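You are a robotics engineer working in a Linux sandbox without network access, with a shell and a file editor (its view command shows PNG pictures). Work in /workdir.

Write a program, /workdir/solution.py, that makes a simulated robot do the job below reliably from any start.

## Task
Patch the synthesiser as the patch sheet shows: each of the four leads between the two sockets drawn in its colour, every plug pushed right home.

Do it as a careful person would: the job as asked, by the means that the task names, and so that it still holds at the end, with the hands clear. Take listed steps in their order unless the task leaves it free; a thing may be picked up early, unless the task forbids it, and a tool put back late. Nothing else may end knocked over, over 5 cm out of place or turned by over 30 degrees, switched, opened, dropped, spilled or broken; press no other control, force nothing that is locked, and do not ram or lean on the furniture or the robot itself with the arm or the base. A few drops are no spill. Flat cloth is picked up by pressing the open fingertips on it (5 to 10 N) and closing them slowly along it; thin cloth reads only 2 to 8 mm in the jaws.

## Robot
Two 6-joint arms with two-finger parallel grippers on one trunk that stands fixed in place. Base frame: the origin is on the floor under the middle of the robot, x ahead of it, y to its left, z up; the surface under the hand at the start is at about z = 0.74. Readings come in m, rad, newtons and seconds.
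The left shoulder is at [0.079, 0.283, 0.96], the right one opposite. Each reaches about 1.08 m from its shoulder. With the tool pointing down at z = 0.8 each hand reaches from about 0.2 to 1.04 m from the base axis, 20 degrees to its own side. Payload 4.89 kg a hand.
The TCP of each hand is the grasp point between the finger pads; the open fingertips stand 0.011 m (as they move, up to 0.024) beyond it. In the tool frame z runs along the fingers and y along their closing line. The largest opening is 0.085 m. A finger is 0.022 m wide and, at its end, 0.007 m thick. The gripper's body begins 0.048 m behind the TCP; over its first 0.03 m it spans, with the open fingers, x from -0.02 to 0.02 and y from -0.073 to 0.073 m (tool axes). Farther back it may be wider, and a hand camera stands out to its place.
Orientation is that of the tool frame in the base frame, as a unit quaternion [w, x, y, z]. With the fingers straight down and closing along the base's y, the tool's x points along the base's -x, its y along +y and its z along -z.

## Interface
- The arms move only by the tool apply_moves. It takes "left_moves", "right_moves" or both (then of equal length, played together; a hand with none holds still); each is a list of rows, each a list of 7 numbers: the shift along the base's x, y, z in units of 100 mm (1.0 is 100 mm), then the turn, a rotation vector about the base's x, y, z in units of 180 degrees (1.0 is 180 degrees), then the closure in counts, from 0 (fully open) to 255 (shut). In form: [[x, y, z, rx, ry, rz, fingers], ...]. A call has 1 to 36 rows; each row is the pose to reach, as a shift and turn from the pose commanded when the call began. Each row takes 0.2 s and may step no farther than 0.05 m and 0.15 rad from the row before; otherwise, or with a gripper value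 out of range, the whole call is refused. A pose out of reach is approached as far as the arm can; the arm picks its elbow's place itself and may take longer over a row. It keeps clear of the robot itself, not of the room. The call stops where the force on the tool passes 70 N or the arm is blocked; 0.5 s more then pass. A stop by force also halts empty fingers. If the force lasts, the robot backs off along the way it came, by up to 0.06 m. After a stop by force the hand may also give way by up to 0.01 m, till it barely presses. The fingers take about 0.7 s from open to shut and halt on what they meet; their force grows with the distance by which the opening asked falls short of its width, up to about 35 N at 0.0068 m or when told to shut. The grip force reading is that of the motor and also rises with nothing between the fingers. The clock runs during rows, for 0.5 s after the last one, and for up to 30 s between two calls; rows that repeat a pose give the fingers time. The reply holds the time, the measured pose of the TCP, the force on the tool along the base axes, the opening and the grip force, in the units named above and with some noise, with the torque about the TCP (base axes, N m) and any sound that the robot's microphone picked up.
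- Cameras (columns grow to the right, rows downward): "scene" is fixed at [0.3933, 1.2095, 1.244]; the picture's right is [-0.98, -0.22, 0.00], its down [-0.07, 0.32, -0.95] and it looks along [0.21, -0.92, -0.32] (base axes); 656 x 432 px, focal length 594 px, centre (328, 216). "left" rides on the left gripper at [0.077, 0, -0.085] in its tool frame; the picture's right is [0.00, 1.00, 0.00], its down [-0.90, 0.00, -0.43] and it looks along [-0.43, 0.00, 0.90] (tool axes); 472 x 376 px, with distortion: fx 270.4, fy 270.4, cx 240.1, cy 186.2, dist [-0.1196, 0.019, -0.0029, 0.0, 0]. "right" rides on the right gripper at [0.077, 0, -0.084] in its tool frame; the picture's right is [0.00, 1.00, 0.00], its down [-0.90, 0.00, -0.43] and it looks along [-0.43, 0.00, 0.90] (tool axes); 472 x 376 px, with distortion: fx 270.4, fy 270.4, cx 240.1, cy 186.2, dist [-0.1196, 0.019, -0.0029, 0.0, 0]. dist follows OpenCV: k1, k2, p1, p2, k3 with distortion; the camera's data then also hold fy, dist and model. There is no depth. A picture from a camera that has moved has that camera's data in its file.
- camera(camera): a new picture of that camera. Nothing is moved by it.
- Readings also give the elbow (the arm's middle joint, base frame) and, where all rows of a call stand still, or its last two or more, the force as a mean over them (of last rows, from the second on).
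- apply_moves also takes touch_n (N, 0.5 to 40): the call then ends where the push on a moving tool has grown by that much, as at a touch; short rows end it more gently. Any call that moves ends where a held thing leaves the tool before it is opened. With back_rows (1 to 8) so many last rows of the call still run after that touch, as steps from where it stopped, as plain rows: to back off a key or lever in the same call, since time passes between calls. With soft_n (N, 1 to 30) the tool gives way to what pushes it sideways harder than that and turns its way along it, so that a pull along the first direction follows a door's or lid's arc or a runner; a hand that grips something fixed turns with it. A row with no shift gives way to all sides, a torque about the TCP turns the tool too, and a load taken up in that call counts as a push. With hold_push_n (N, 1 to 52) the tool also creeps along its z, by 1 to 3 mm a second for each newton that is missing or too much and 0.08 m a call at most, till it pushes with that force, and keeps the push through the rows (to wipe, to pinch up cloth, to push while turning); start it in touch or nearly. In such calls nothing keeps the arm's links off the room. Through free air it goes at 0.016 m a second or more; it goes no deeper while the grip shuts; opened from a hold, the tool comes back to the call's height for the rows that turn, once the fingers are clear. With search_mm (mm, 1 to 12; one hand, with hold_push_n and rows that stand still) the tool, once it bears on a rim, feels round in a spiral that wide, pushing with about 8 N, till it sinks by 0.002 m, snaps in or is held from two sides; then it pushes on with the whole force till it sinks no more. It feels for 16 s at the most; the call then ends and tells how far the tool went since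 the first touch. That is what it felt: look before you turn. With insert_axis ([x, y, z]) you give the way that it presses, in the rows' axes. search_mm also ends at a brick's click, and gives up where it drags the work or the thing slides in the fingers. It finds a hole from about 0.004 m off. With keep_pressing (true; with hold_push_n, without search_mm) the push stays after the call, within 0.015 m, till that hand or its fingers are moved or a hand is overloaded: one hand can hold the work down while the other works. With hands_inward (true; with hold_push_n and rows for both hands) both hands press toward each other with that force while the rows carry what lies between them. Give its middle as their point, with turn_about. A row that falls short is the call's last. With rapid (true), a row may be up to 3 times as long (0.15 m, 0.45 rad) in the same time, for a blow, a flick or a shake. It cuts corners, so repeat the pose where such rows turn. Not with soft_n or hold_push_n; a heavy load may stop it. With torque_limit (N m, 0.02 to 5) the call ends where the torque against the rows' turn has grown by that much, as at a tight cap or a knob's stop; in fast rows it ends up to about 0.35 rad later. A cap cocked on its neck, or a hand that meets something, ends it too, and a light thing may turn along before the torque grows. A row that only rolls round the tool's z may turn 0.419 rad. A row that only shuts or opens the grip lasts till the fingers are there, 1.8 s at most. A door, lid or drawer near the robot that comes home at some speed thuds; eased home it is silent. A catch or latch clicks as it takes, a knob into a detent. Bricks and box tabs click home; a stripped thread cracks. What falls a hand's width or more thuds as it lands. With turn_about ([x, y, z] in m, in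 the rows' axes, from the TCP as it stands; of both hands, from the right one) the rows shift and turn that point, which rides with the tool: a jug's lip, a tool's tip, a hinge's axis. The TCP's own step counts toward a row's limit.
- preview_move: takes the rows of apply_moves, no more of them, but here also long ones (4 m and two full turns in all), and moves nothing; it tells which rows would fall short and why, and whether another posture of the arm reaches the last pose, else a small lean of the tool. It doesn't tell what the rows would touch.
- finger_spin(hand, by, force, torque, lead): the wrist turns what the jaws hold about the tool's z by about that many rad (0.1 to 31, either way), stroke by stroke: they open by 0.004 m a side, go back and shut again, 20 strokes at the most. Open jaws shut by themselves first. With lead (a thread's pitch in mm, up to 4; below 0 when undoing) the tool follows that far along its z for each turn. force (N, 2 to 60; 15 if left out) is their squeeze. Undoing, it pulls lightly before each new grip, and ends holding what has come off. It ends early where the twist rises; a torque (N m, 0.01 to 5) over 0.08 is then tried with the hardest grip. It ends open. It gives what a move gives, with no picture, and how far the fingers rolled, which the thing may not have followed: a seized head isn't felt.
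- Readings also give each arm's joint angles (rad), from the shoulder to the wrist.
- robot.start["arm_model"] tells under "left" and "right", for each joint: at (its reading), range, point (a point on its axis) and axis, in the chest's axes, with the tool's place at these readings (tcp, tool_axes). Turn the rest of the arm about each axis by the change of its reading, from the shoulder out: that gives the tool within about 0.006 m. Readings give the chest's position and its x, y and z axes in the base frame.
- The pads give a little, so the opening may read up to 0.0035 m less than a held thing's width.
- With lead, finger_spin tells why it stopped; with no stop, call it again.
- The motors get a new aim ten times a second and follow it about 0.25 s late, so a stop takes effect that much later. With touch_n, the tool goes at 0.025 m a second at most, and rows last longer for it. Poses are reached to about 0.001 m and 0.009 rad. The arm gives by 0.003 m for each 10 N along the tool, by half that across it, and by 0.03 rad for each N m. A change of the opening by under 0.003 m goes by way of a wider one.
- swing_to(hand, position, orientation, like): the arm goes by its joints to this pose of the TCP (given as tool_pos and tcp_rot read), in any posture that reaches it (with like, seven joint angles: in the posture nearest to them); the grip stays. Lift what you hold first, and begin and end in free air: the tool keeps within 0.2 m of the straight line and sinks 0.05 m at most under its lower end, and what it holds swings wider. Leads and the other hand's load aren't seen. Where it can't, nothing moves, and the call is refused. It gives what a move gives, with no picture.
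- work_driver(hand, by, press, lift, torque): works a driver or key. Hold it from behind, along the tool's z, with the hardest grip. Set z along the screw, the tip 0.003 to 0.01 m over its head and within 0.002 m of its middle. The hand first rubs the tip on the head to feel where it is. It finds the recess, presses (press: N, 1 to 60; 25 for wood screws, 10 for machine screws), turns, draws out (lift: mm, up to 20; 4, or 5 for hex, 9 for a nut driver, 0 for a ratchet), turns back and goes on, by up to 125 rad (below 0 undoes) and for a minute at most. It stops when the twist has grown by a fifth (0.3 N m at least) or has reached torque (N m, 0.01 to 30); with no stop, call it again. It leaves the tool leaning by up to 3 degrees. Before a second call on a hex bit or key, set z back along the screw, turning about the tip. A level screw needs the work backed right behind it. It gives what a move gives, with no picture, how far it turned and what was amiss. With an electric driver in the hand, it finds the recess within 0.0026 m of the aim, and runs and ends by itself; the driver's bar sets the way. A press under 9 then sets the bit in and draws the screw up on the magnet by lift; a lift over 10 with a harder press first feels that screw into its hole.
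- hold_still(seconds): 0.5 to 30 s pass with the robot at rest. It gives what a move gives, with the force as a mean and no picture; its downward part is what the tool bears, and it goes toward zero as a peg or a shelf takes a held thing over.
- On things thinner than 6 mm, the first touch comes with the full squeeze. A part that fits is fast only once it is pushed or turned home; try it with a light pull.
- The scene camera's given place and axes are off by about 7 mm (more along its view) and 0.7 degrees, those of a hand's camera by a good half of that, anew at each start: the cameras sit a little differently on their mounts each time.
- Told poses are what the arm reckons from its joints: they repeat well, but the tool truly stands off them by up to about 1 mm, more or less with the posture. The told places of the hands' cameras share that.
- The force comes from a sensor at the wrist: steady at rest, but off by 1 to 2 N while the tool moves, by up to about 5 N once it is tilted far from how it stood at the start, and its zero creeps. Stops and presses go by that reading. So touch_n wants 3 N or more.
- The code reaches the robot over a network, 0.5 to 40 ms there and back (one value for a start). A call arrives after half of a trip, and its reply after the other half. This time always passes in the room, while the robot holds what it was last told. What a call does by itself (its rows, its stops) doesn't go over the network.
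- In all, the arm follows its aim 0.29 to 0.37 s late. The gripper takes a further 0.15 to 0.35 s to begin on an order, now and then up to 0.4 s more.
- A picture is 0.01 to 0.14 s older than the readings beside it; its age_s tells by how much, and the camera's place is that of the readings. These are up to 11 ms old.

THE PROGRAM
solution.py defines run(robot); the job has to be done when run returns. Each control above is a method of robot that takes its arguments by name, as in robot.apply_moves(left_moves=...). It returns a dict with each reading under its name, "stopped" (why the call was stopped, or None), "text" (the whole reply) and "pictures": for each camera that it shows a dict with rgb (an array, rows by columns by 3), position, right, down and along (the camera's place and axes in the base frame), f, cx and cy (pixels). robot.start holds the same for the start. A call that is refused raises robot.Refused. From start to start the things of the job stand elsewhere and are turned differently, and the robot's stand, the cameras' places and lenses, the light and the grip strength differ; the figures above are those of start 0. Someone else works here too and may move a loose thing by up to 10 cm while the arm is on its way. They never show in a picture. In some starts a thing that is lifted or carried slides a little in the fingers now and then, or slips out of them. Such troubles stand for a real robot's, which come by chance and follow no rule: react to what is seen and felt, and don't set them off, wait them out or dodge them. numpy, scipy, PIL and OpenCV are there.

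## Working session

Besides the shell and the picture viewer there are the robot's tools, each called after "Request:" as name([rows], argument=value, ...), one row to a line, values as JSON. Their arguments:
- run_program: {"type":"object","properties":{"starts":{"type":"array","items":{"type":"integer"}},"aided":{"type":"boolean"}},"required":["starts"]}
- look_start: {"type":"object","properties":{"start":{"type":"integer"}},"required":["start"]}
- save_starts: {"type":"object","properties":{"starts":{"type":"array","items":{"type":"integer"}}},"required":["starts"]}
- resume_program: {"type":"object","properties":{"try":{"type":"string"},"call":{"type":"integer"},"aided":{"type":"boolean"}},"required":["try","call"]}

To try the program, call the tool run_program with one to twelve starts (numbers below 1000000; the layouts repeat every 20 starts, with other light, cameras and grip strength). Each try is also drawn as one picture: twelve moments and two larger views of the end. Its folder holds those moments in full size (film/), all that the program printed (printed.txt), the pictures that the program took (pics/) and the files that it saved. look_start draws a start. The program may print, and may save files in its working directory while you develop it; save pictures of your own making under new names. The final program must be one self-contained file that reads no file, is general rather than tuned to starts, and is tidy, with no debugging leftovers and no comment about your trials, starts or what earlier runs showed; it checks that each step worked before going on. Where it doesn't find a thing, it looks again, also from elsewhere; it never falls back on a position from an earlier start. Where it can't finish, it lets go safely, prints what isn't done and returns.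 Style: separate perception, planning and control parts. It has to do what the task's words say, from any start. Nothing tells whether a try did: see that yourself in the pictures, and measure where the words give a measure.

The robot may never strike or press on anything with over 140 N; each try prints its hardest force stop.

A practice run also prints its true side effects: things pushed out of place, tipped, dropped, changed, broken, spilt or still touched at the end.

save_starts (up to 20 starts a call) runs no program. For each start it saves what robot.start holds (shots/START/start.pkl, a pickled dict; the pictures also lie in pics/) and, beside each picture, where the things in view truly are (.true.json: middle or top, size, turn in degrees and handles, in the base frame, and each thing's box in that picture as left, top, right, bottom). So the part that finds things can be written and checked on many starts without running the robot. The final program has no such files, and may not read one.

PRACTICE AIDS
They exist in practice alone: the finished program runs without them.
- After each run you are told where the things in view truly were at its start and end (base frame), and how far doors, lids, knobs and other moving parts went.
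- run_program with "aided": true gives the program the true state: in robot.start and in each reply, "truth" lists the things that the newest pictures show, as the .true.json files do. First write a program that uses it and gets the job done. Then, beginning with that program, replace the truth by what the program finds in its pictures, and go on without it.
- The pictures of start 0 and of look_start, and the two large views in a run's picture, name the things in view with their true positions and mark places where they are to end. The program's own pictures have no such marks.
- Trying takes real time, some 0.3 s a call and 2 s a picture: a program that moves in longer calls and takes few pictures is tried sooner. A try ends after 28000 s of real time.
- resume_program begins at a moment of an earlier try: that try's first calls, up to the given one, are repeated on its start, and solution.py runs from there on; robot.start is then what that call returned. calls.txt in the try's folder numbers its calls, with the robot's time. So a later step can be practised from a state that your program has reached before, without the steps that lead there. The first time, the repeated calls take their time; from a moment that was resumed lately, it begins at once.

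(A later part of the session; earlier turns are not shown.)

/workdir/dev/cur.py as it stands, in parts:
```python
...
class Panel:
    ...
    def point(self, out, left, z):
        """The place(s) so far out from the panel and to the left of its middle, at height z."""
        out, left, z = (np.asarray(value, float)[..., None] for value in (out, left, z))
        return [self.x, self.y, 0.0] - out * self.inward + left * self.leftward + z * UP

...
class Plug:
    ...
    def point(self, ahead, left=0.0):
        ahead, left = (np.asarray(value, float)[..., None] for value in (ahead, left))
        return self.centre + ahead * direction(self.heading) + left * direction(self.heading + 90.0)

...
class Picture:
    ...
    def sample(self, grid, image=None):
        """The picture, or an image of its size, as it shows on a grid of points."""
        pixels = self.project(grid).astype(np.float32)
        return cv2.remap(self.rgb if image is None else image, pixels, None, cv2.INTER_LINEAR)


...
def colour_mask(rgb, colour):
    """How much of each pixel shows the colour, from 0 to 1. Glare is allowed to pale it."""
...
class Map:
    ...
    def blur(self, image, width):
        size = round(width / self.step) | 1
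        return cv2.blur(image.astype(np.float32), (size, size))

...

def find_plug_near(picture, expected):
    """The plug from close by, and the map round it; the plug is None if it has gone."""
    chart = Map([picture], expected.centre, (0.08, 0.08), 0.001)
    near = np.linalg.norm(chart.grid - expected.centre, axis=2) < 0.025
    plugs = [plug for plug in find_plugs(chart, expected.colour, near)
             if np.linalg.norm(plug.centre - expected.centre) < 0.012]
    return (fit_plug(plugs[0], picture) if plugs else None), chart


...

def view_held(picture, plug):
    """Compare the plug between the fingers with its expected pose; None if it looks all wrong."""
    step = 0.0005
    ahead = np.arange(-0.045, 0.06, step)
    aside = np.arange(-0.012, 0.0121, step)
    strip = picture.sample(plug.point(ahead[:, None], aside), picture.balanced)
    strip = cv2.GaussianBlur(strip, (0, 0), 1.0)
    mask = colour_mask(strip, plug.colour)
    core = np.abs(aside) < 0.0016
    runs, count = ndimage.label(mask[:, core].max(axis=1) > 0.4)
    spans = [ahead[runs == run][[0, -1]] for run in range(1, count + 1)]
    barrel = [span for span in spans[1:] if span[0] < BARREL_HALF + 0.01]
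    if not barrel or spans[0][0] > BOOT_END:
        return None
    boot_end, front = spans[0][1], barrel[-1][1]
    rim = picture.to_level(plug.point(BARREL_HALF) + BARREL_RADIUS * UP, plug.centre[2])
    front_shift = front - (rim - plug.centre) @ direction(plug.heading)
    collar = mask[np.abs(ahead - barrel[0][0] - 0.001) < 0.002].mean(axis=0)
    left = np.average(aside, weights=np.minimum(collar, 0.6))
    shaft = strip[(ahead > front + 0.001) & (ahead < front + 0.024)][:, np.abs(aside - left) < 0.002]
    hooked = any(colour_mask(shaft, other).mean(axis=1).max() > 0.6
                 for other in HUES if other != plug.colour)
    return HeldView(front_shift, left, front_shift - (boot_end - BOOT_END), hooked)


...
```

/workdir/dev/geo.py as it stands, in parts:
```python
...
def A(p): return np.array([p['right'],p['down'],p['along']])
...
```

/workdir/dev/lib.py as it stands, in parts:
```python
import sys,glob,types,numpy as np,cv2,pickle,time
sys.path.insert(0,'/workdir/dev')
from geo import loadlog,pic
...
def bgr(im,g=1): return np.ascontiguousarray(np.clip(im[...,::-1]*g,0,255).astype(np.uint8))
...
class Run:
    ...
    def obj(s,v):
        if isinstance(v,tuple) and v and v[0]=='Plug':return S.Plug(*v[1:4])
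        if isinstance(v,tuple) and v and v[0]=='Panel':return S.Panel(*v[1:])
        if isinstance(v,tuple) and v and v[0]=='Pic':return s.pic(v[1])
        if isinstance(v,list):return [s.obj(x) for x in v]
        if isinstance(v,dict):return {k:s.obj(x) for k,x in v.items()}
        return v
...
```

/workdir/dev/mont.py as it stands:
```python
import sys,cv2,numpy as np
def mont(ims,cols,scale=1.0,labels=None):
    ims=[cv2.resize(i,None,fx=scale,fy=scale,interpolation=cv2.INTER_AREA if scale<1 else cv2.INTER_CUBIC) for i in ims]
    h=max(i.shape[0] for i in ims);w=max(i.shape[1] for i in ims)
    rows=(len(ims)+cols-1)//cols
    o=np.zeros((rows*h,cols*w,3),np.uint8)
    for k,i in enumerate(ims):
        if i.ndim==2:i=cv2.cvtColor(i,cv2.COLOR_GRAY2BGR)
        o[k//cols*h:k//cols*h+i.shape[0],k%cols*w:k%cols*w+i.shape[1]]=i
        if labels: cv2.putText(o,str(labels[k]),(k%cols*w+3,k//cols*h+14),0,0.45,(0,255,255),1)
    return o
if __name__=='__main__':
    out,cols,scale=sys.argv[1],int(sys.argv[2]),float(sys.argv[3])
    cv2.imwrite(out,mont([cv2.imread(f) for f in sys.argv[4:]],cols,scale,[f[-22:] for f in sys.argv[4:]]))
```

Request:
run_program(starts=[62,64,68,70,71,74,78,79], aided=true)

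```text
start 62: the program ran to its end; ended at 1023 s after 488 calls; force stops 0; side effects: none; picture: runs/010_start62/film.png
truly, at the start (base frame, m): blue patch lead middle [0.552, 0.068, 0.743]; blue jack plug middle [0.641, 0.126, 0.747], turned 110.0 degrees; blue jack plug middle [0.66, 0.076, 0.747], turned 108.0 degrees; yellow patch lead middle [0.55, 0.041, 0.746]; yellow jack plug middle [0.649, 0.014, 0.747], turned 62.0 degrees; yellow jack plug middle [0.641, -0.017, 0.747], turned 70.0 degrees; green patch lead middle [0.569, -0.125, 0.743]; green jack plug middle [0.676, -0.117, 0.747], turned 80.0 degrees; green jack plug middle [0.666, -0.17, 0.747], turned 80.0 degrees; red patch lead middle [0.559, -0.245, 0.743]; red jack plug middle [0.665, -0.226, 0.747], turned 85.0 degrees; red jack plug middle [0.661, -0.28, 0.747], turned 85.0 degrees; synthesiser gain knob middle [0.823, -0.264, 0.822], turned to 135.0 degrees (shut 0.0, open 270.0); synthesiser rate knob middle [0.822, 0.059, 0.822], turned to 135.0 degrees (shut 0.0, open 270.0); synthesiser decay knob middle [0.823, -0.207, 0.822], turned to 135.0 degrees (shut 0.0, open 270.0); synthesiser tune knob middle [0.822, 0.002, 0.822], turned to 135.0 degrees (shut 0.0, open 270.0)
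truly, at the end (base frame, m): blue patch lead middle [0.648, -0.21, 0.758]; blue jack plug middle [0.75, -0.169, 0.774], turned 90.0 degrees; blue jack plug middle [0.75, -0.245, 0.774], turned 90.0 degrees; yellow patch lead middle [0.659, -0.036, 0.757]; yellow jack plug middle [0.75, 0.058, 0.774], turned 91.0 degrees; yellow jack plug middle [0.75, -0.131, 0.774], turned 90.0 degrees; green patch lead middle [0.648, -0.244, 0.758]; green jack plug middle [0.75, -0.207, 0.774], turned 90.0 degrees; green jack plug middle [0.75, -0.283, 0.774], turned 90.0 degrees; red patch lead middle [0.648, -0.056, 0.757]; red jack plug middle [0.75, -0.017, 0.774], turned 90.0 degrees; red jack plug middle [0.75, -0.093, 0.774], turned 90.0 degrees
truly, parts that move: synthesiser gain knob turns from 0 (shut) to 270 (open) degrees: 135 at the start, 135 to 135 on the way, 135 at the end; synthesiser rate knob turns from 0 (shut) to 270 (open) degrees: 135 at the start, 135 to 135 on the way, 135 at the end; synthesiser decay knob turns from 0 (shut) to 270 (open) degrees: 135 at the start, 135 to 135 on the way, 135 at the end; synthesiser tune knob turns from 0 (shut) to 270 (open) degrees: 135 at the start, 135 to 135 on the way, 135 at the end; synthesiser shape knob turns from 0 (shut) to 270 (open) degrees: 135 at the start, 135 to 135 on the way, 135 at the end; synthesiser cutoff knob turns from 0 (shut) to 270 (open) degrees: 135 at the start, 135 to 135 on the way, 135 at the end; synthesiser peak knob turns from 0 (shut) to 270 (open) degrees: 135 at the start, 135 to 135 on the way, 135 at the end
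FAULT drop_lay
Trying again: the red plug is not in the fingers.
FAULT panel
FAULT [ 0.038 -0.078  0.   ]
Trying again: socket 10 is not where it was seen.
FAULT short
FAULT wrong
FAULT slide
FAULT [ 0.0011  0.     -0.0006]
All four leads are patched and pushed home.

start 64: the program ran to its end; ended at 2069 s after 959 calls; force stops 0; side effects: none; picture: runs/010_start64/film.png
truly, at the start (base frame, m): blue patch lead middle [0.557, 0.295, 0.743]; blue jack plug middle [0.663, 0.28, 0.747], turned 68.0 degrees; blue jack plug middle [0.643, 0.23, 0.747], turned 68.0 degrees; yellow patch lead middle [0.573, 0.124, 0.743]; yellow jack plug middle [0.676, 0.153, 0.747], turned 92.0 degrees; yellow jack plug middle [0.677, 0.099, 0.747], turned 92.0 degrees; green patch lead middle [0.543, -0.019, 0.743]; green jack plug middle [0.635, 0.035, 0.747], turned 106.0 degrees; green jack plug middle [0.65, -0.016, 0.747], turned 106.0 degrees; red patch lead middle [0.521, -0.117, 0.743]; red jack plug middle [0.621, -0.078, 0.747], turned 97.0 degrees; red jack plug middle [0.627, -0.132, 0.747], turned 97.0 degrees; synthesiser gain knob middle [0.826, -0.095, 0.822], turned to 135.0 degrees (shut 0.0, open 270.0); synthesiser decay knob middle [0.825, -0.038, 0.822], turned to 135.0 degrees (shut 0.0, open 270.0); synthesiser rate knob middle [0.817, 0.228, 0.822], turned to 135.0 degrees (shut 0.0, open 270.0); synthesiser tune knob middle [0.819, 0.171, 0.822], turned to 135.0 degrees (shut 0.0, open 270.0)
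truly, at the end (base frame, m): blue patch lead middle [0.409, -0.024, 0.744]; blue jack plug middle [0.507, 0.023, 0.747], turned 100.0 degrees; blue jack plug middle [0.517, -0.047, 0.747], turned 96.0 degrees; yellow patch lead middle [0.59, 0.239, 0.745]; yellow jack plug middle [0.683, 0.198, 0.747], turned 49.0 degrees; yellow jack plug middle [0.683, 0.233, 0.748], turned 98.0 degrees; green patch lead middle [0.65, -0.081, 0.76]; green jack plug middle [0.752, -0.04, 0.774], turned 92.0 degrees; green jack plug middle [0.754, -0.116, 0.774], turned 92.0 degrees; red patch lead middle [0.52, -0.22, 0.743]; red jack plug middle [0.523, -0.122, 0.747], turned 163.0 degrees; red jack plug middle [0.543, -0.115, 0.747], turned 177.0 degrees
truly, parts that move: synthesiser gain knob turns from 0 (shut) to 270 (open) degrees: 135 at the start, 135 to 135 on the way, 135 at the end; synthesiser decay knob turns from 0 (shut) to 270 (open) degrees: 135 at the start, 135 to 135 on the way, 135 at the end; synthesiser rate knob turns from 0 (shut) to 270 (open) degrees: 135 at the start, 135 to 135 on the way, 135 at the end; synthesiser tune knob turns from 0 (shut) to 270 (open) degrees: 135 at the start, 135 to 135 on the way, 135 at the end; synthesiser shape knob turns from 0 (shut) to 270 (open) degrees: 135 at the start, 135 to 135 on the way, 135 at the end; synthesiser cutoff knob turns from 0 (shut) to 270 (open) degrees: 135 at the start, 135 to 135 on the way, 135 at the end; synthesiser peak knob turns from 0 (shut) to 270 (open) degrees: 135 at the start, 135 to 135 on the way, 135 at the end
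FAULT drop_high
Trying again: the yellow plug is not in the fingers.
FAULT drop_lay
Trying again: the red plug is not in the fingers.
Trying again: the fingers could not get down beside the yellow plug.
Trying again: the fingers could not get down beside the yellow plug.
Trying again: the fingers could not get down beside the yellow plug.
FAULT slide
FAULT [ 0.0025  0.     -0.0011]
FAULT short
Trying again: the yellow plug sits badly in the fingers.
FAULT panel
FAULT [0.041 0.008 0.   ]
Trying again: socket 6 is not where it was seen.
Trying again: the fingers could not get down beside the yellow plug.
Trying again: the yellow plug sits badly in the fingers.
Trying again: the yellow plug sits badly in the fingers.
Trying again: the yellow plug sits badly in the fingers.
Trying again: the yellow plug sits badly in the fingers.
Trying again: the yellow plug is not where it was seen.
Trying again: the yellow plug sits badly in the fingers.
Trying again: the yellow plug sits badly in the fingers.
Trying again: the yellow plug sits badly in the fingers.
Not done: no red plug seen in socket 3; no red plug seen in socket 5; no yellow plug seen in socket 1; no yellow plug seen in socket 6; no blue plug seen in socket 7; no blue plug seen in socket 9

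start 68: the program ran to its end; ended at 1030 s after 487 calls; force stops 0; side effects: none; picture: runs/010_start68/film.png
truly, at the start (base frame, m): blue patch lead middle [0.619, 0.368, 0.743]; blue jack plug middle [0.721, 0.337, 0.747], turned 59.0 degrees; blue jack plug middle [0.694, 0.291, 0.747], turned 59.0 degrees; yellow patch lead middle [0.636, 0.193, 0.743]; yellow jack plug middle [0.74, 0.22, 0.747], turned 90.0 degrees; yellow jack plug middle [0.741, 0.166, 0.747], turned 90.0 degrees; green patch lead middle [0.645, 0.084, 0.743]; green jack plug middle [0.743, 0.127, 0.747], turned 99.0 degrees; green jack plug middle [0.751, 0.074, 0.747], turned 99.0 degrees; red patch lead middle [0.59, -0.077, 0.743]; red jack plug middle [0.682, -0.021, 0.747], turned 106.0 degrees; red jack plug middle [0.698, -0.073, 0.747], turned 107.0 degrees; synthesiser gain knob middle [0.881, -0.009, 0.822], turned to 135.0 degrees (shut 0.0, open 270.0); synthesiser decay knob middle [0.879, 0.048, 0.822], turned to 135.0 degrees (shut 0.0, open 270.0); synthesiser peak knob middle [0.878, 0.097, 0.822], turned to 135.0 degrees (shut 0.0, open 270.0)
truly, at the end (base frame, m): blue patch lead middle [0.705, 0.042, 0.758]; blue jack plug middle [0.806, 0.084, 0.774], turned 92.0 degrees; blue jack plug middle [0.808, 0.008, 0.774], turned 91.0 degrees; yellow patch lead middle [0.71, 0.214, 0.761]; yellow jack plug middle [0.799, 0.312, 0.774], turned 92.0 degrees; yellow jack plug middle [0.805, 0.122, 0.774], turned 91.0 degrees; green patch lead middle [0.706, 0.006, 0.757]; green jack plug middle [0.807, 0.046, 0.774], turned 91.0 degrees; green jack plug middle [0.809, -0.03, 0.774], turned 91.0 degrees; red patch lead middle [0.701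, 0.194, 0.757]; red jack plug middle [0.802, 0.236, 0.774], turned 91.0 degrees; red jack plug middle [0.804, 0.16, 0.774], turned 91.0 degrees
truly, parts that move: synthesiser gain knob turns from 0 (shut) to 270 (open) degrees: 135 at the start, 135 to 135 on the way, 135 at the end; synthesiser decay knob turns from 0 (shut) to 270 (open) degrees: 135 at the start, 135 to 135 on the way, 135 at the end; synthesiser peak knob turns from 0 (shut) to 270 (open) degrees: 135 at the start, 135 to 135 on the way, 135 at the end; synthesiser cutoff knob turns from 0 (shut) to 270 (open) degrees: 135 at the start, 135 to 135 on the way, 135 at the end; synthesiser shape knob turns from 0 (shut) to 270 (open) degrees: 135 at the start, 135 to 135 on the way, 135 at the end; synthesiser tune knob turns from 0 (shut) to 270 (open) degrees: 135 at the start, 135 to 135 on the way, 135 at the end; synthesiser rate knob turns from 0 (shut) to 270 (open) degrees: 135 at the start, 135 to 135 on the way, 135 at the end
FAULT drop_lay
Trying again: the yellow plug is not in the fingers.
FAULT drop_high
Trying again: the red plug is not in the fingers.
FAULT short
FAULT drop_low
Trying again: the red plug is not in the fingers.
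FAULT panel
FAULT [ 0.05  -0.045  0.   ]
Trying again: socket 3 is not where it was seen.
All four leads are patched and pushed home.

start 70: the program ran to its end; ended at 880 s after 451 calls; force stops 0; side effects: none; picture: runs/010_start70/film.png
truly, at the start (base frame, m): blue patch lead middle [0.566, 0.129, 0.743]; blue jack plug middle [0.631, 0.215, 0.747], turned 129.0 degrees; blue jack plug middle [0.665, 0.173, 0.747], turned 129.0 degrees; yellow patch lead middle [0.523, 0.024, 0.743]; yellow jack plug middle [0.609, 0.082, 0.747], turned 110.0 degrees; yellow jack plug middle [0.629, 0.044, 0.747], turned 113.0 degrees; green patch lead middle [0.512, -0.075, 0.743]; green jack plug middle [0.611, -0.034, 0.747], turned 100.0 degrees; green jack plug middle [0.616, -0.079, 0.747], turned 103.0 degrees; red patch lead middle [0.506, -0.175, 0.743]; red jack plug middle [0.603, -0.138, 0.747], turned 97.0 degrees; red jack plug middle [0.613, -0.174, 0.747], turned 103.0 degrees; synthesiser gain knob middle [0.782, -0.164, 0.822], turned to 135.0 degrees (shut 0.0, open 270.0); synthesiser rate knob middle [0.779, 0.159, 0.822], turned to 135.0 degrees (shut 0.0, open 270.0); synthesiser decay knob middle [0.781, -0.107, 0.822], turned to 135.0 degrees (shut 0.0, open 270.0); synthesiser peak knob middle [0.781, -0.058, 0.822], turned to 135.0 degrees (shut 0.0, open 270.0)
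truly, at the end (base frame, m): blue patch lead middle [0.61, -0.11, 0.759]; blue jack plug middle [0.711, -0.071, 0.774], turned 91.0 degrees; blue jack plug middle [0.713, -0.147, 0.774], turned 91.0 degrees; yellow patch lead middle [0.617, 0.06, 0.757]; yellow jack plug middle [0.706, 0.157, 0.774], turned 92.0 degrees; yellow jack plug middle [0.711, -0.033, 0.774], turned 91.0 degrees; green patch lead middle [0.611, -0.148, 0.758]; green jack plug middle [0.712, -0.109, 0.774], turned 91.0 degrees; green jack plug middle [0.714, -0.185, 0.774], turned 91.0 degrees; red patch lead middle [0.607, 0.043, 0.757]; red jack plug middle [0.708, 0.081, 0.774], turned 91.0 degrees; red jack plug middle [0.71, 0.005, 0.774], turned 91.0 degrees
truly, parts that move: synthesiser gain knob turns from 0 (shut) to 270 (open) degrees: 135 at the start, 135 to 135 on the way, 135 at the end; synthesiser rate knob turns from 0 (shut) to 270 (open) degrees: 135 at the start, 135 to 135 on the way, 135 at the end; synthesiser decay knob turns from 0 (shut) to 270 (open) degrees: 135 at the start, 135 to 135 on the way, 135 at the end; synthesiser peak knob turns from 0 (shut) to 270 (open) degrees: 135 at the start, 135 to 135 on the way, 135 at the end; synthesiser tune knob turns from 0 (shut) to 270 (open) degrees: 135 at the start, 135 to 135 on the way, 135 at the end; synthesiser shape knob turns from 0 (shut) to 270 (open) degrees: 135 at the start, 135 to 135 on the way, 135 at the end; synthesiser cutoff knob turns from 0 (shut) to 270 (open) degrees: 135 at the start, 135 to 135 on the way, 135 at the end
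FAULT drop_lay
Trying again: the red plug is not in the fingers.
FAULT wrong
FAULT offgrip
FAULT drop_low
Trying again: the yellow plug is not in the fingers.
FAULT drop_high
Trying again: the red plug is not in the fingers.
All four leads are patched and pushed home.

start 71: the program ran to its end; ended at 948 s after 462 calls; force stops 0; side effects: none; picture: runs/010_start71/film.png
truly, at the start (base frame, m): blue patch lead middle [0.562, 0.166, 0.743]; blue jack plug middle [0.669, 0.154, 0.747], turned 69.0 degrees; blue jack plug middle [0.649, 0.104, 0.747], turned 69.0 degrees; yellow patch lead middle [0.555, -0.048, 0.743]; yellow jack plug middle [0.655, -0.011, 0.747], turned 96.0 degrees; yellow jack plug middle [0.661, -0.064, 0.747], turned 96.0 degrees; green patch lead middle [0.548, -0.158, 0.743]; green jack plug middle [0.649, -0.122, 0.747], turned 95.0 degrees; green jack plug middle [0.654, -0.176, 0.747], turned 95.0 degrees; red patch lead middle [0.55, -0.316, 0.743]; red jack plug middle [0.637, -0.252, 0.747], turned 111.0 degrees; red jack plug middle [0.657, -0.303, 0.747], turned 111.0 degrees; synthesiser rate knob middle [0.815, 0.095, 0.822], turned to 135.0 degrees (shut 0.0, open 270.0); synthesiser tune knob middle [0.817, 0.038, 0.822], turned to 135.0 degrees (shut 0.0, open 270.0); synthesiser shape knob middle [0.819, -0.019, 0.822], turned to 135.0 degrees (shut 0.0, open 270.0); synthesiser gain knob middle [0.826, -0.228, 0.822], turned to 135.0 degrees (shut 0.0, open 270.0)
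truly, at the end (base frame, m): blue patch lead middle [0.65, -0.179, 0.757]; blue jack plug middle [0.75, -0.136, 0.774], turned 92.0 degrees; blue jack plug middle [0.753, -0.212, 0.774], turned 92.0 degrees; yellow patch lead middle [0.654, -0.007, 0.757]; yellow jack plug middle [0.743, 0.092, 0.774], turned 92.0 degrees; yellow jack plug middle [0.749, -0.097, 0.774], turned 91.0 degrees; green patch lead middle [0.651, -0.216, 0.757]; green jack plug middle [0.751, -0.174, 0.774], turned 92.0 degrees; green jack plug middle [0.754, -0.25, 0.774], turned 92.0 degrees; red patch lead middle [0.645, -0.026, 0.758]; red jack plug middle [0.745, 0.016, 0.774], turned 92.0 degrees; red jack plug middle [0.748, -0.06, 0.774], turned 92.0 degrees
truly, parts that move: synthesiser rate knob turns from 0 (shut) to 270 (open) degrees: 135 at the start, 135 to 135 on the way, 135 at the end; synthesiser tune knob turns from 0 (shut) to 270 (open) degrees: 135 at the start, 135 to 135 on the way, 135 at the end; synthesiser shape knob turns from 0 (shut) to 270 (open) degrees: 135 at the start, 135 to 135 on the way, 135 at the end; synthesiser gain knob turns from 0 (shut) to 270 (open) degrees: 135 at the start, 135 to 135 on the way, 135 at the end; synthesiser cutoff knob turns from 0 (shut) to 270 (open) degrees: 135 at the start, 135 to 135 on the way, 135 at the end; synthesiser peak knob turns from 0 (shut) to 270 (open) degrees: 135 at the start, 135 to 135 on the way, 135 at the end; synthesiser decay knob turns from 0 (shut) to 270 (open) degrees: 135 at the start, 135 to 135 on the way, 135 at the end
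FAULT drop_high
Trying again: the red plug is not in the fingers.
FAULT slide
FAULT [-0.0024  0.     -0.0026]
FAULT short
FAULT drop_low
Trying again: the blue plug is not in the fingers.
FAULT panel
FAULT [0.062 0.041 0.   ]
Trying again: socket 9 is not where it was seen.
All four leads are patched and pushed home.

start 74: the program ran to its end; ended at 1104 s after 503 calls; force stops 0; side effects: none; picture: runs/010_start74/film.png
truly, at the start (base frame, m): blue patch lead middle [0.575, 0.316, 0.743]; blue jack plug middle [0.678, 0.286, 0.747], turned 59.0 degrees; blue jack plug middle [0.65, 0.239, 0.747], turned 59.0 degrees; yellow patch lead middle [0.58, 0.164, 0.743]; yellow jack plug middle [0.686, 0.185, 0.747], turned 87.0 degrees; yellow jack plug middle [0.683, 0.131, 0.747], turned 87.0 degrees; green patch lead middle [0.574, 0.074, 0.743]; green jack plug middle [0.68, 0.057, 0.747], turned 67.0 degrees; green jack plug middle [0.658, 0.008, 0.747], turned 67.0 degrees; red patch lead middle [0.549, -0.107, 0.743]; red jack plug middle [0.645, -0.059, 0.747], turned 102.0 degrees; red jack plug middle [0.657, -0.111, 0.747], turned 102.0 degrees; synthesiser rate knob middle [0.833, 0.258, 0.822], turned to 135.0 degrees (shut 0.0, open 270.0); synthesiser tune knob middle [0.83, 0.202, 0.822], turned to 135.0 degrees (shut 0.0, open 270.0); synthesiser gain knob middle [0.816, -0.064, 0.822], turned to 135.0 degrees (shut 0.0, open 270.0); synthesiser decay knob middle [0.819, -0.007, 0.822], turned to 135.0 degrees (shut 0.0, open 270.0)
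truly, at the end (base frame, m): blue patch lead middle [0.645, 0.005, 0.759]; blue jack plug middle [0.749, 0.035, 0.774], turned 87.0 degrees; blue jack plug middle [0.745, -0.041, 0.774], turned 87.0 degrees; yellow patch lead middle [0.665, 0.172, 0.756]; yellow jack plug middle [0.76, 0.262, 0.774], turned 87.0 degrees; yellow jack plug middle [0.751, 0.073, 0.774], turned 87.0 degrees; green patch lead middle [0.643, -0.037, 0.758]; green jack plug middle [0.747, -0.003, 0.774], turned 87.0 degrees; green jack plug middle [0.743, -0.079, 0.774], turned 87.0 degrees; red patch lead middle [0.653, 0.156, 0.757]; red jack plug middle [0.756, 0.186, 0.774], turned 87.0 degrees; red jack plug middle [0.753, 0.11, 0.774], turned 87.0 degrees
truly, parts that move: synthesiser rate knob turns from 0 (shut) to 270 (open) degrees: 135 at the start, 135 to 135 on the way, 135 at the end; synthesiser tune knob turns from 0 (shut) to 270 (open) degrees: 135 at the start, 135 to 135 on the way, 135 at the end; synthesiser gain knob turns from 0 (shut) to 270 (open) degrees: 135 at the start, 135 to 135 on the way, 135 at the end; synthesiser decay knob turns from 0 (shut) to 270 (open) degrees: 135 at the start, 135 to 135 on the way, 135 at the end; synthesiser shape knob turns from 0 (shut) to 270 (open) degrees: 135 at the start, 135 to 135 on the way, 135 at the end; synthesiser peak knob turns from 0 (shut) to 270 (open) degrees: 135 at the start, 135 to 135 on the way, 135 at the end; synthesiser cutoff knob turns from 0 (shut) to 270 (open) degrees: 135 at the start, 135 to 135 on the way, 135 at the end
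FAULT drop_lay
Trying again: the blue plug is not in the fingers.
FAULT drop_high
Trying again: the blue plug is not in the fingers.
FAULT offgrip
FAULT slide
FAULT [-0.0002  0.     -0.0018]
All four leads are patched and pushed home.

start 78: the program ran to its end; ended at 1148 s after 562 calls; force stops 0; side effects: none; picture: runs/010_start78/film.png
truly, at the start (base frame, m): blue patch lead middle [0.549, 0.184, 0.743]; blue jack plug middle [0.647, 0.227, 0.747], turned 99.0 degrees; blue jack plug middle [0.656, 0.174, 0.747], turned 99.0 degrees; yellow patch lead middle [0.503, 0.085, 0.743]; yellow jack plug middle [0.604, 0.12, 0.747], turned 96.0 degrees; yellow jack plug middle [0.609, 0.066, 0.747], turned 93.0 degrees; green patch lead middle [0.544, 0.002, 0.743]; green jack plug middle [0.652, 0.0, 0.747], turned 75.0 degrees; green jack plug middle [0.635, -0.051, 0.747], turned 74.0 degrees; red patch lead middle [0.535, -0.173, 0.743]; red jack plug middle [0.636, -0.137, 0.747], turned 95.0 degrees; red jack plug middle [0.641, -0.191, 0.747], turned 95.0 degrees; synthesiser rate knob middle [0.789, 0.164, 0.822], turned to 135.0 degrees (shut 0.0, open 270.0); synthesiser gain knob middle [0.777, -0.159, 0.822], turned to 135.0 degrees (shut 0.0, open 270.0); synthesiser tune knob middle [0.787, 0.107, 0.822], turned to 135.0 degrees (shut 0.0, open 270.0); synthesiser decay knob middle [0.779, -0.102, 0.822], turned to 135.0 degrees (shut 0.0, open 270.0)
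truly, at the end (base frame, m): blue patch lead middle [0.605, -0.097, 0.758]; blue jack plug middle [0.708, -0.061, 0.774], turned 88.0 degrees; blue jack plug middle [0.705, -0.137, 0.774], turned 88.0 degrees; yellow patch lead middle [0.621, 0.075, 0.76]; yellow jack plug middle [0.716, 0.167, 0.774], turned 88.0 degrees; yellow jack plug middle [0.709, -0.023, 0.774], turned 88.0 degrees; green patch lead middle [0.603, -0.133, 0.757]; green jack plug middle [0.707, -0.099, 0.774], turned 88.0 degrees; green jack plug middle [0.704, -0.175, 0.774], turned 88.0 degrees; red patch lead middle [0.623, 0.063, 0.79]; red jack plug middle [0.711, 0.015, 0.774], turned -92.0 degrees; red jack plug middle [0.713, 0.091, 0.774], turned 88.0 degrees
truly, parts that move: synthesiser rate knob turns from 0 (shut) to 270 (open) degrees: 135 at the start, 135 to 135 on the way, 135 at the end; synthesiser gain knob turns from 0 (shut) to 270 (open) degrees: 135 at the start, 135 to 135 on the way, 135 at the end; synthesiser tune knob turns from 0 (shut) to 270 (open) degrees: 135 at the start, 135 to 135 on the way, 135 at the end; synthesiser decay knob turns from 0 (shut) to 270 (open) degrees: 135 at the start, 135 to 135 on the way, 135 at the end; synthesiser shape knob turns from 0 (shut) to 270 (open) degrees: 135 at the start, 135 to 135 on the way, 135 at the end; synthesiser cutoff knob turns from 0 (shut) to 270 (open) degrees: 135 at the start, 135 to 135 on the way, 135 at the end; synthesiser peak knob turns from 0 (shut) to 270 (open) degrees: 135 at the start, 135 to 135 on the way, 135 at the end
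FAULT drop_lay
Trying again: the red plug is not in the fingers.
FAULT offgrip
FAULT panel
FAULT [0.    0.085 0.   ]
Trying again: socket 1 is not where it was seen.
FAULT drop_low
Trying again: the yellow plug is not in the fingers.
FAULT wrong
Trying again: the fingers could not get down beside the red plug.
Trying again: the fingers could not get down beside the red plug.
Trying again: the fingers could not get down beside the red plug.
Trying again: the fingers could not get down beside the red plug.
Trying again: the fingers could not get down beside the red plug.
Trying again: the fingers could not get down beside the red plug.
Trying again: the fingers could not get down beside the red plug.
All four leads are patched and pushed home.

start 79: the program ran to its end; ended at 1004 s after 484 calls; force stops 0; side effects: none; picture: runs/010_start79/film.png
truly, at the start (base frame, m): blue patch lead middle [0.579, 0.147, 0.743]; blue jack plug middle [0.678, 0.108, 0.747], turned 54.0 degrees; blue jack plug middle [0.647, 0.064, 0.747], turned 54.0 degrees; yellow patch lead middle [0.547, 0.014, 0.743]; yellow jack plug middle [0.653, 0.001, 0.747], turned 69.0 degrees; yellow jack plug middle [0.634, -0.049, 0.747], turned 69.0 degrees; green patch lead middle [0.592, -0.136, 0.743]; green jack plug middle [0.695, -0.105, 0.747], turned 93.0 degrees; green jack plug middle [0.697, -0.159, 0.747], turned 93.0 degrees; red patch lead middle [0.553, -0.254, 0.743]; red jack plug middle [0.654, -0.217, 0.747], turned 96.0 degrees; red jack plug middle [0.66, -0.27, 0.747], turned 96.0 degrees; synthesiser rate knob middle [0.821, 0.119, 0.822], turned to 135.0 degrees (shut 0.0, open 270.0); synthesiser tune knob middle [0.823, 0.062, 0.822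], turned to 135.0 degrees (shut 0.0, open 270.0); synthesiser shape knob middle [0.826, 0.005, 0.822], turned to 135.0 degrees (shut 0.0, open 270.0); synthesiser cutoff knob middle [0.829, -0.044, 0.822], turned to 135.0 degrees (shut 0.0, open 270.0)
truly, at the end (base frame, m): blue patch lead middle [0.66, -0.154, 0.759]; blue jack plug middle [0.76, -0.113, 0.774], turned 93.0 degrees; blue jack plug middle [0.763, -0.189, 0.774], turned 93.0 degrees; yellow patch lead middle [0.661, 0.016, 0.759]; yellow jack plug middle [0.748, 0.115, 0.774], turned 93.0 degrees; yellow jack plug middle [0.758, -0.075, 0.774], turned 93.0 degrees; green patch lead middle [0.662, -0.193, 0.757]; green jack plug middle [0.762, -0.151, 0.774], turned 93.0 degrees; green jack plug middle [0.766, -0.227, 0.774], turned 93.0 degrees; red patch lead middle [0.661, 0.018, 0.759]; red jack plug middle [0.752, 0.039, 0.774], turned 93.0 degrees; red jack plug middle [0.756, -0.037, 0.774], turned 93.0 degrees
truly, parts that move: synthesiser rate knob turns from 0 (shut) to 270 (open) degrees: 135 at the start, 135 to 135 on the way, 135 at the end; synthesiser tune knob turns from 0 (shut) to 270 (open) degrees: 135 at the start, 135 to 135 on the way, 135 at the end; synthesiser shape knob turns from 0 (shut) to 270 (open) degrees: 135 at the start, 135 to 135 on the way, 135 at the end; synthesiser cutoff knob turns from 0 (shut) to 270 (open) degrees: 135 at the start, 135 to 135 on the way, 135 at the end; synthesiser peak knob turns from 0 (shut) to 270 (open) degrees: 135 at the start, 135 to 135 on the way, 135 at the end; synthesiser decay knob turns from 0 (shut) to 270 (open) degrees: 135 at the start, 135 to 135 on the way, 135 at the end; synthesiser gain knob turns from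 0 (shut) to 270 (open) degrees: 135 at the start, 135 to 135 on the way, 135 at the end
FAULT drop_high
Trying again: the yellow plug is not in the fingers.
FAULT drop_lay
Trying again: the yellow plug is not in the fingers.
FAULT wrong
FAULT drop_low
Trying again: the green plug is not in the fingers.
FAULT slide
FAULT [-0.001   0.      0.0004]
All four leads are patched and pushed home.
```

```bash
cd /workdir && python dev/tr.py 010_start64 0,16 | cut -c1-190 | head -38
```

```text
== 010_start64
 10 Carr y 0 [0.09 0.1 ] 0 ->[0.25 0.18] <<drop_high>> (z0 t90 e 0.2 -1.4 -0) [carry heard: thud]
 16 Carr r 1 [ 0.14 -0.18] 5 ->[0.25 0.08] <<drop_lay>> (z0 t90 e 0.8 -0.9 -0) [carry heard: thud]
 23 Carr y 1 [0.17 0.13] -75 ->[0.2  0.16] (z1 t84 e 1.0 -6.5 0) room [30. 10.] [stop reach_down 1N] !!beside the yellow plug
 29 Carr y 1 [0.17 0.13] -75 ->[0.2  0.16] (z1 t84 e 0.6 -6.9 -2) room [30. 10.] [stop reach_down 1N] !!beside the yellow plug
 33 Carr y 0 [0.19 0.13] -65 ->[0.2  0.16] (z0 t90 e 0.6 -4.5 2) room [12. 30.] [stop reach_down 2N] !!beside the yellow plug
 39 Carr y 1 [0.17 0.13] -75 ->[0.2  0.16] (z1 t85 e 1.1 -0.0 -0) room [30. 10.] [stop reach_down 1N]
 44 Conn g 9 [ 0.12 -0.07] 15  <<slide>> (z0 t90 e -0.2 -1.2 0) <<[ 0.0025  0.     -0.0011]>> held 2.5 -0.7 -1.5 (z-1.0 t90) [advance_to heard: snap] 16 15
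 49 Conn g 7 [ 0.12 -0.03] 65  <<short>> (z0 t90 e -0.1 -1.2 -1) held 0.9 -0.6 -1.1 (z0.4 t90)
 54 Push g 7 [ 0.03 -0.1 ] 2 * 15 18
 57 Carr b 0 [0.1  0.23] -20 ->[0.2  0.02] (z0 t90 e 0.5 -0.2 0)
 62 Carr y 0 [0.2  0.08] -10 ->[0.2 0.2] (z0 t86 e 0.6 -0.6 1)
 67 Conn y 0 [0.2  0.19] 0  (z0 t87 e 0.5 -0.5 0) held -5.7 -0.5 -7.2 (z0.3 t90) !!s badly in the fingers
 76 Carr y 0 [0.17 0.07] -60 ->[0.2  0.14] (z0 t90 e 0.6 0.1 1)
 81 Conn y 5 [0.2  0.13] 10  <<panel>> (z0 t85 e 0.6 -0.3 -0) <<[0.041 0.008 0.   ]>> held 0.2 -0.8 -1.8 (z0.1 t88) !! not where it was seen [nopanel 85] [moved ok]
 86 Conn y 5 [ 0.08 -0.02] 0  (z0 t87 e 0.4 -7.0 -1) room [12. 30.] [stop reach_down 1N] !!beside the yellow plug
 90 Conn y 0 [0.13 0.09] 35  (z1 t85 e 0.4 -0.9 1) held -8.7 -1.0 -9.7 (z-0.1 t90) !!s badly in the fingers
 97 Carr b 1 [ 0.2  -0.05] -20 ->[0.2  0.02] (z0 t90 e 0.1 -0.5 0)
 106 Carr y 0 [ 0.09 -0.  ] -25 ->[0.25 0.1 ] (z0 t89 e 0.8 -4.7 1) room [10. 30.]
 111 Conn y 5 [0.25 0.09] 10  (z0 t86 e 0.7 -0.0 -0) held 0.1 0.4 -0.9 (z-0.5 t90)* 16
 116 Conn y 0 [0.1  0.09] 45  (z0 t86 e 0.2 -0.9 -0) held -7.2 -0.8 -9.2 (z0.1 t90) !!s badly in the fingers
 125 Shif y  [ 0.02 -0.02] 2  [set_down heard: pop]
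 130 Conn y 0 [0.07 0.13] 25  (z0 t88 e -1.1 -7.2 -11) held -6.7 -1.1 -10.7 (z-0.5 t90) !!s badly in the fingers
 139 Carr y 0 [0.08 0.  ] -40 ->[0.2 0.1] (z0 t90 e 1.2 -0.1 1)
 144 Conn y 5 [0.2  0.09] 15  (z1 t83 e 0.3 -1.0 1) held 0.7 -0.4 -1.3 (z-0.3 t88) 14 13* 14 15
 149 Conn y 0 [0.1  0.08] 30  (z1 t85 e 0.4 -1.1 -1) held -8.3 -1.0 -9.8 (z-0.4 t90) !!s badly in the fingers
 158 Shif y  [ 0.02 -0.02] 2  [set_down heard: pop]
 163 Conn y 0 [0.08 0.13] 30  !! not where it was seen
 169 Carr y 1 [ 0.08 -0.01] 5 ->[0.2 0.1] (z0 t86 e 1.4 -6.0 0)
 174 Conn y 5 [0.2  0.02] 0  (z0 t87 e 0.1 -0.6 1) held 1.3 -0.3 -0.2 (z0.4 t90)* 15
 179 Conn y 0 [0.19 0.12] 75  (z0 t86 e -0.1 -0.9 0) held -9.2 -1.1 -10.7 (z-0.5 t90) !!s badly in the fingers
 188 Shif y  [ 0.02 -0.02] 2  [set_down heard: pop]
 193 Carr y 1 [ 0.08 -0.03] -5 ->[0.2 0.1] (z0 t86 e 1.2 -5.9 -1)
 198 Conn y 5 [0.2  0.02] 0  (z0 t87 e 0.9 -0.5 2) held 1.2 -0.5 -0.3 (z-0.4 t90)* 16
 203 Conn y 0 [0.18 0.12] 75  (z0 t86 e 0.1 -0.8 -1) held -9.3 -1.1 -10.8 (z-0.4 t90) !!s badly in the fingers
 212 Shif y  [ 0.02 -0.02] 2  [set_down heard: pop]
 217 Conn y 0 [ 0.08 -0.02] -10  (z0 t86 e 1.3 -6.0 0) held -8.2 -1.0 -9.2 (z0.0 t90) !!s badly in the fingers [stop set_down 1N]
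```

View /workdir/tmp/a.png

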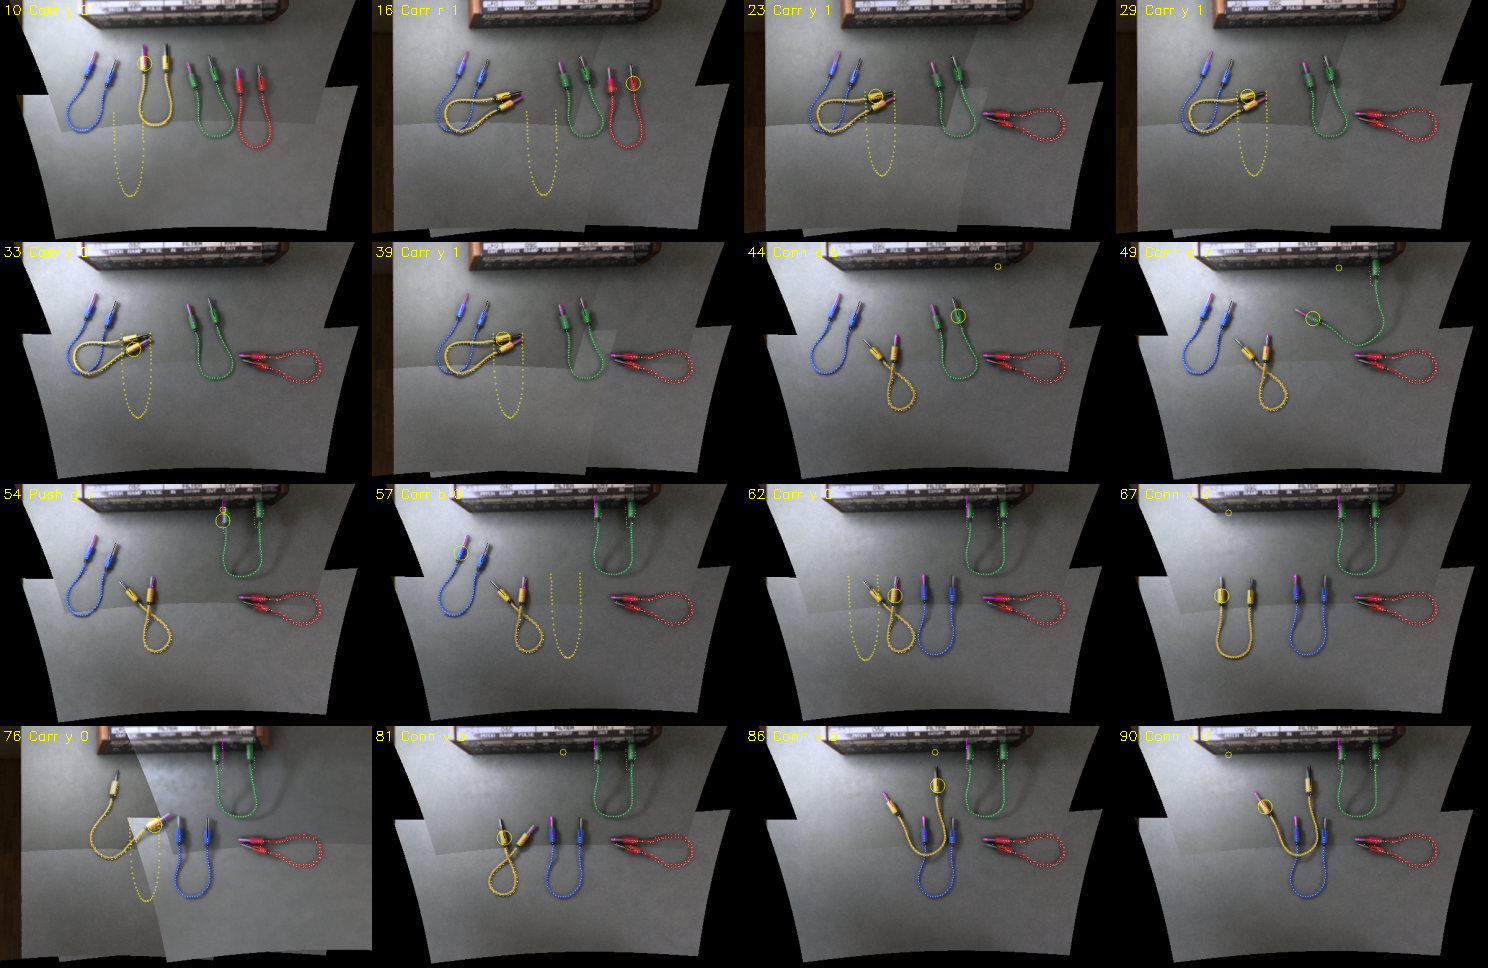

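```bash
cd /workdir && cat > tmp/t14.py <<'E'
import sys;sys.path.insert(0,'/workdir/dev')
from lib import *
R=Run('010_start64');A=[];B=[];lab=[]
for e in R.L:
    if e[0] in('view_held','find_plug_near'):
        p,x=R.obj(e[1]);n=e[1][0][1]
        if x.colour!='yellow' or n not in(12,25,69,70,84,88,93,108,119,132,165,171,182):continue
        g=x.point(np.arange(.055,-.045,-.0004)[:,None],np.arange(.02,-.02,-.0004)[None])
        s=p.sample(g,p.balanced);A.append(np.vstack([bgr(p.sample(g)),bgr(s),bgr(S.colour_mask(s,'yellow')[...,None].repeat(3,2),255)]));lab.append(str(n))
        if n in(88,93,165):
            r=p.sample(x.point(np.array([[.008]]),np.arange(.012,-.012,-.002)[None]));print(n,r[0].T.round(), (p.rgb/(p.balanced+1e-3))[5,200])
cv2.imwrite('tmp/a.png',mont(A,13,1,lab))
E
python tmp/t14.py
```

```text
88 [[101. 206. 223. 218. 221. 196. 138. 114.  45.  28.  37.  45.]
 [ 98. 205. 225. 213. 194. 156.  99.  84.  32.  26.  36.  41.]
 [ 63. 110. 161. 132.  67.  26.   4.  18.   8.  18.  24.  31.]] [1.    1.    0.839]
93 [[ 65.  68.  27.  56.  39. 101. 136. 131. 124.  76.  80.  35.]
 [ 60.  64.  24.  42.  27.  85. 116. 104.  99.  57.  62.  29.]
 [ 51.  56.  17.  13.   4.  59.  72.  35.  21.   2.  28.  15.]] [0.9806 1.     0.8671]
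165 [[147. 147. 141. 199. 213. 214. 215. 216. 214. 177.  93.  80.]
 [148. 146. 140. 200. 219. 217. 220. 219. 202. 145.  76.  77.]
 [131. 127. 115. 143. 173. 194. 189. 150.  95.  39.  40.  64.]] [0.9835 1.     0.8679]
```

View /workdir/tmp/a.png

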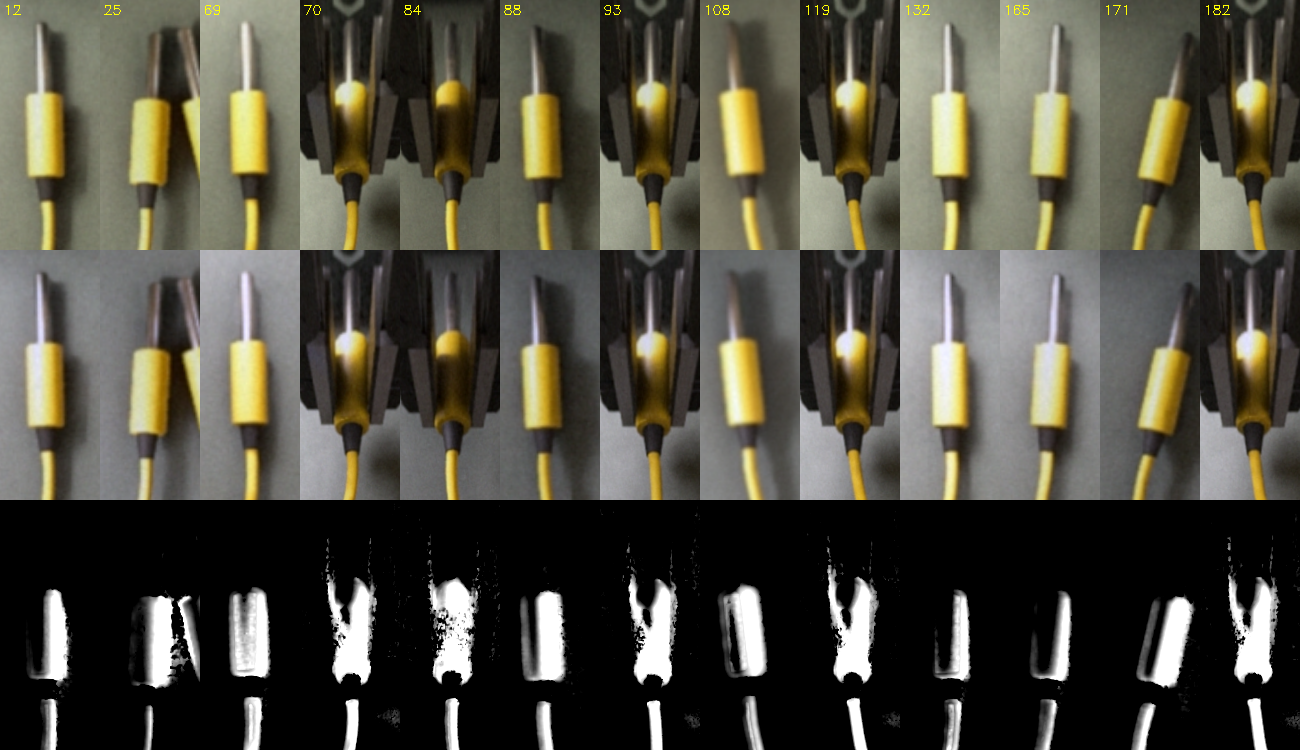

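```bash
cd /workdir && cat > tmp/t15.py <<'E'
import glob,cv2,numpy as np
out=[]
for d in sorted(glob.glob('runs/00[6-9]_*')+glob.glob('runs/010_*')):
    for side in('left','right'):
        F=sorted(glob.glob(d+'/pics/*%s.png'%side))[:24]
        T=np.array([np.percentile(cv2.blur(cv2.imread(f),(3,3)).reshape(-1,3),99.97,axis=0)[::-1] for f in F])
        out.append('%s%s:%s'%(d[14:],side[0],','.join('%d'%v for v in T.max(0))))
print('  '.join(out))
E
python tmp/t15.py
```

```text
1l:245,244,241  1r:255,255,255  12l:255,252,249  12r:255,255,255  2l:255,255,255  2r:250,243,240  6l:255,255,255  6r:255,255,255  104l:255,255,255  104r:255,255,255  207l:255,255,255  207r:255,255,255  23l:255,255,255  23r:255,255,255  25l:255,255,255  25r:255,255,255  26l:255,255,255  26r:255,255,255  308l:255,255,255  308r:254,254,255  32l:255,255,255  32r:255,255,255  36l:254,255,255  36r:255,255,248  104l:254,255,254  104r:255,255,255  2l:255,255,255  2r:250,243,240  40l:255,255,255  40r:255,255,255  41l:255,254,254  41r:255,255,255  43l:255,242,240  43r:255,255,255  45l:255,255,255  45r:255,255,254  46l:255,255,255  46r:255,255,255  47l:255,255,255  47r:255,255,255  49l:255,255,255  49r:255,255,255  52l:230,224,225  52r:255,255,255  53l:253,252,255  53r:255,255,255  55l:255,255,255  55r:255,255,255  56l:255,255,255  56r:255,255,255  57l:255,255,255  57r:252,247,253  62l:255,255,255  62r:231,235,233  64l:244,244,248  64r:255,255,255  68l:255,255,255  68r:255,255,255  70l:255,255,255  70r:255,255,255  71l:255,255,255  71r:255,255,255  74l:255,255,255  74r:255,255,255  78l:255,255,247  78r:255,255,255  79l:255,255,255  79r:255,255,255
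```

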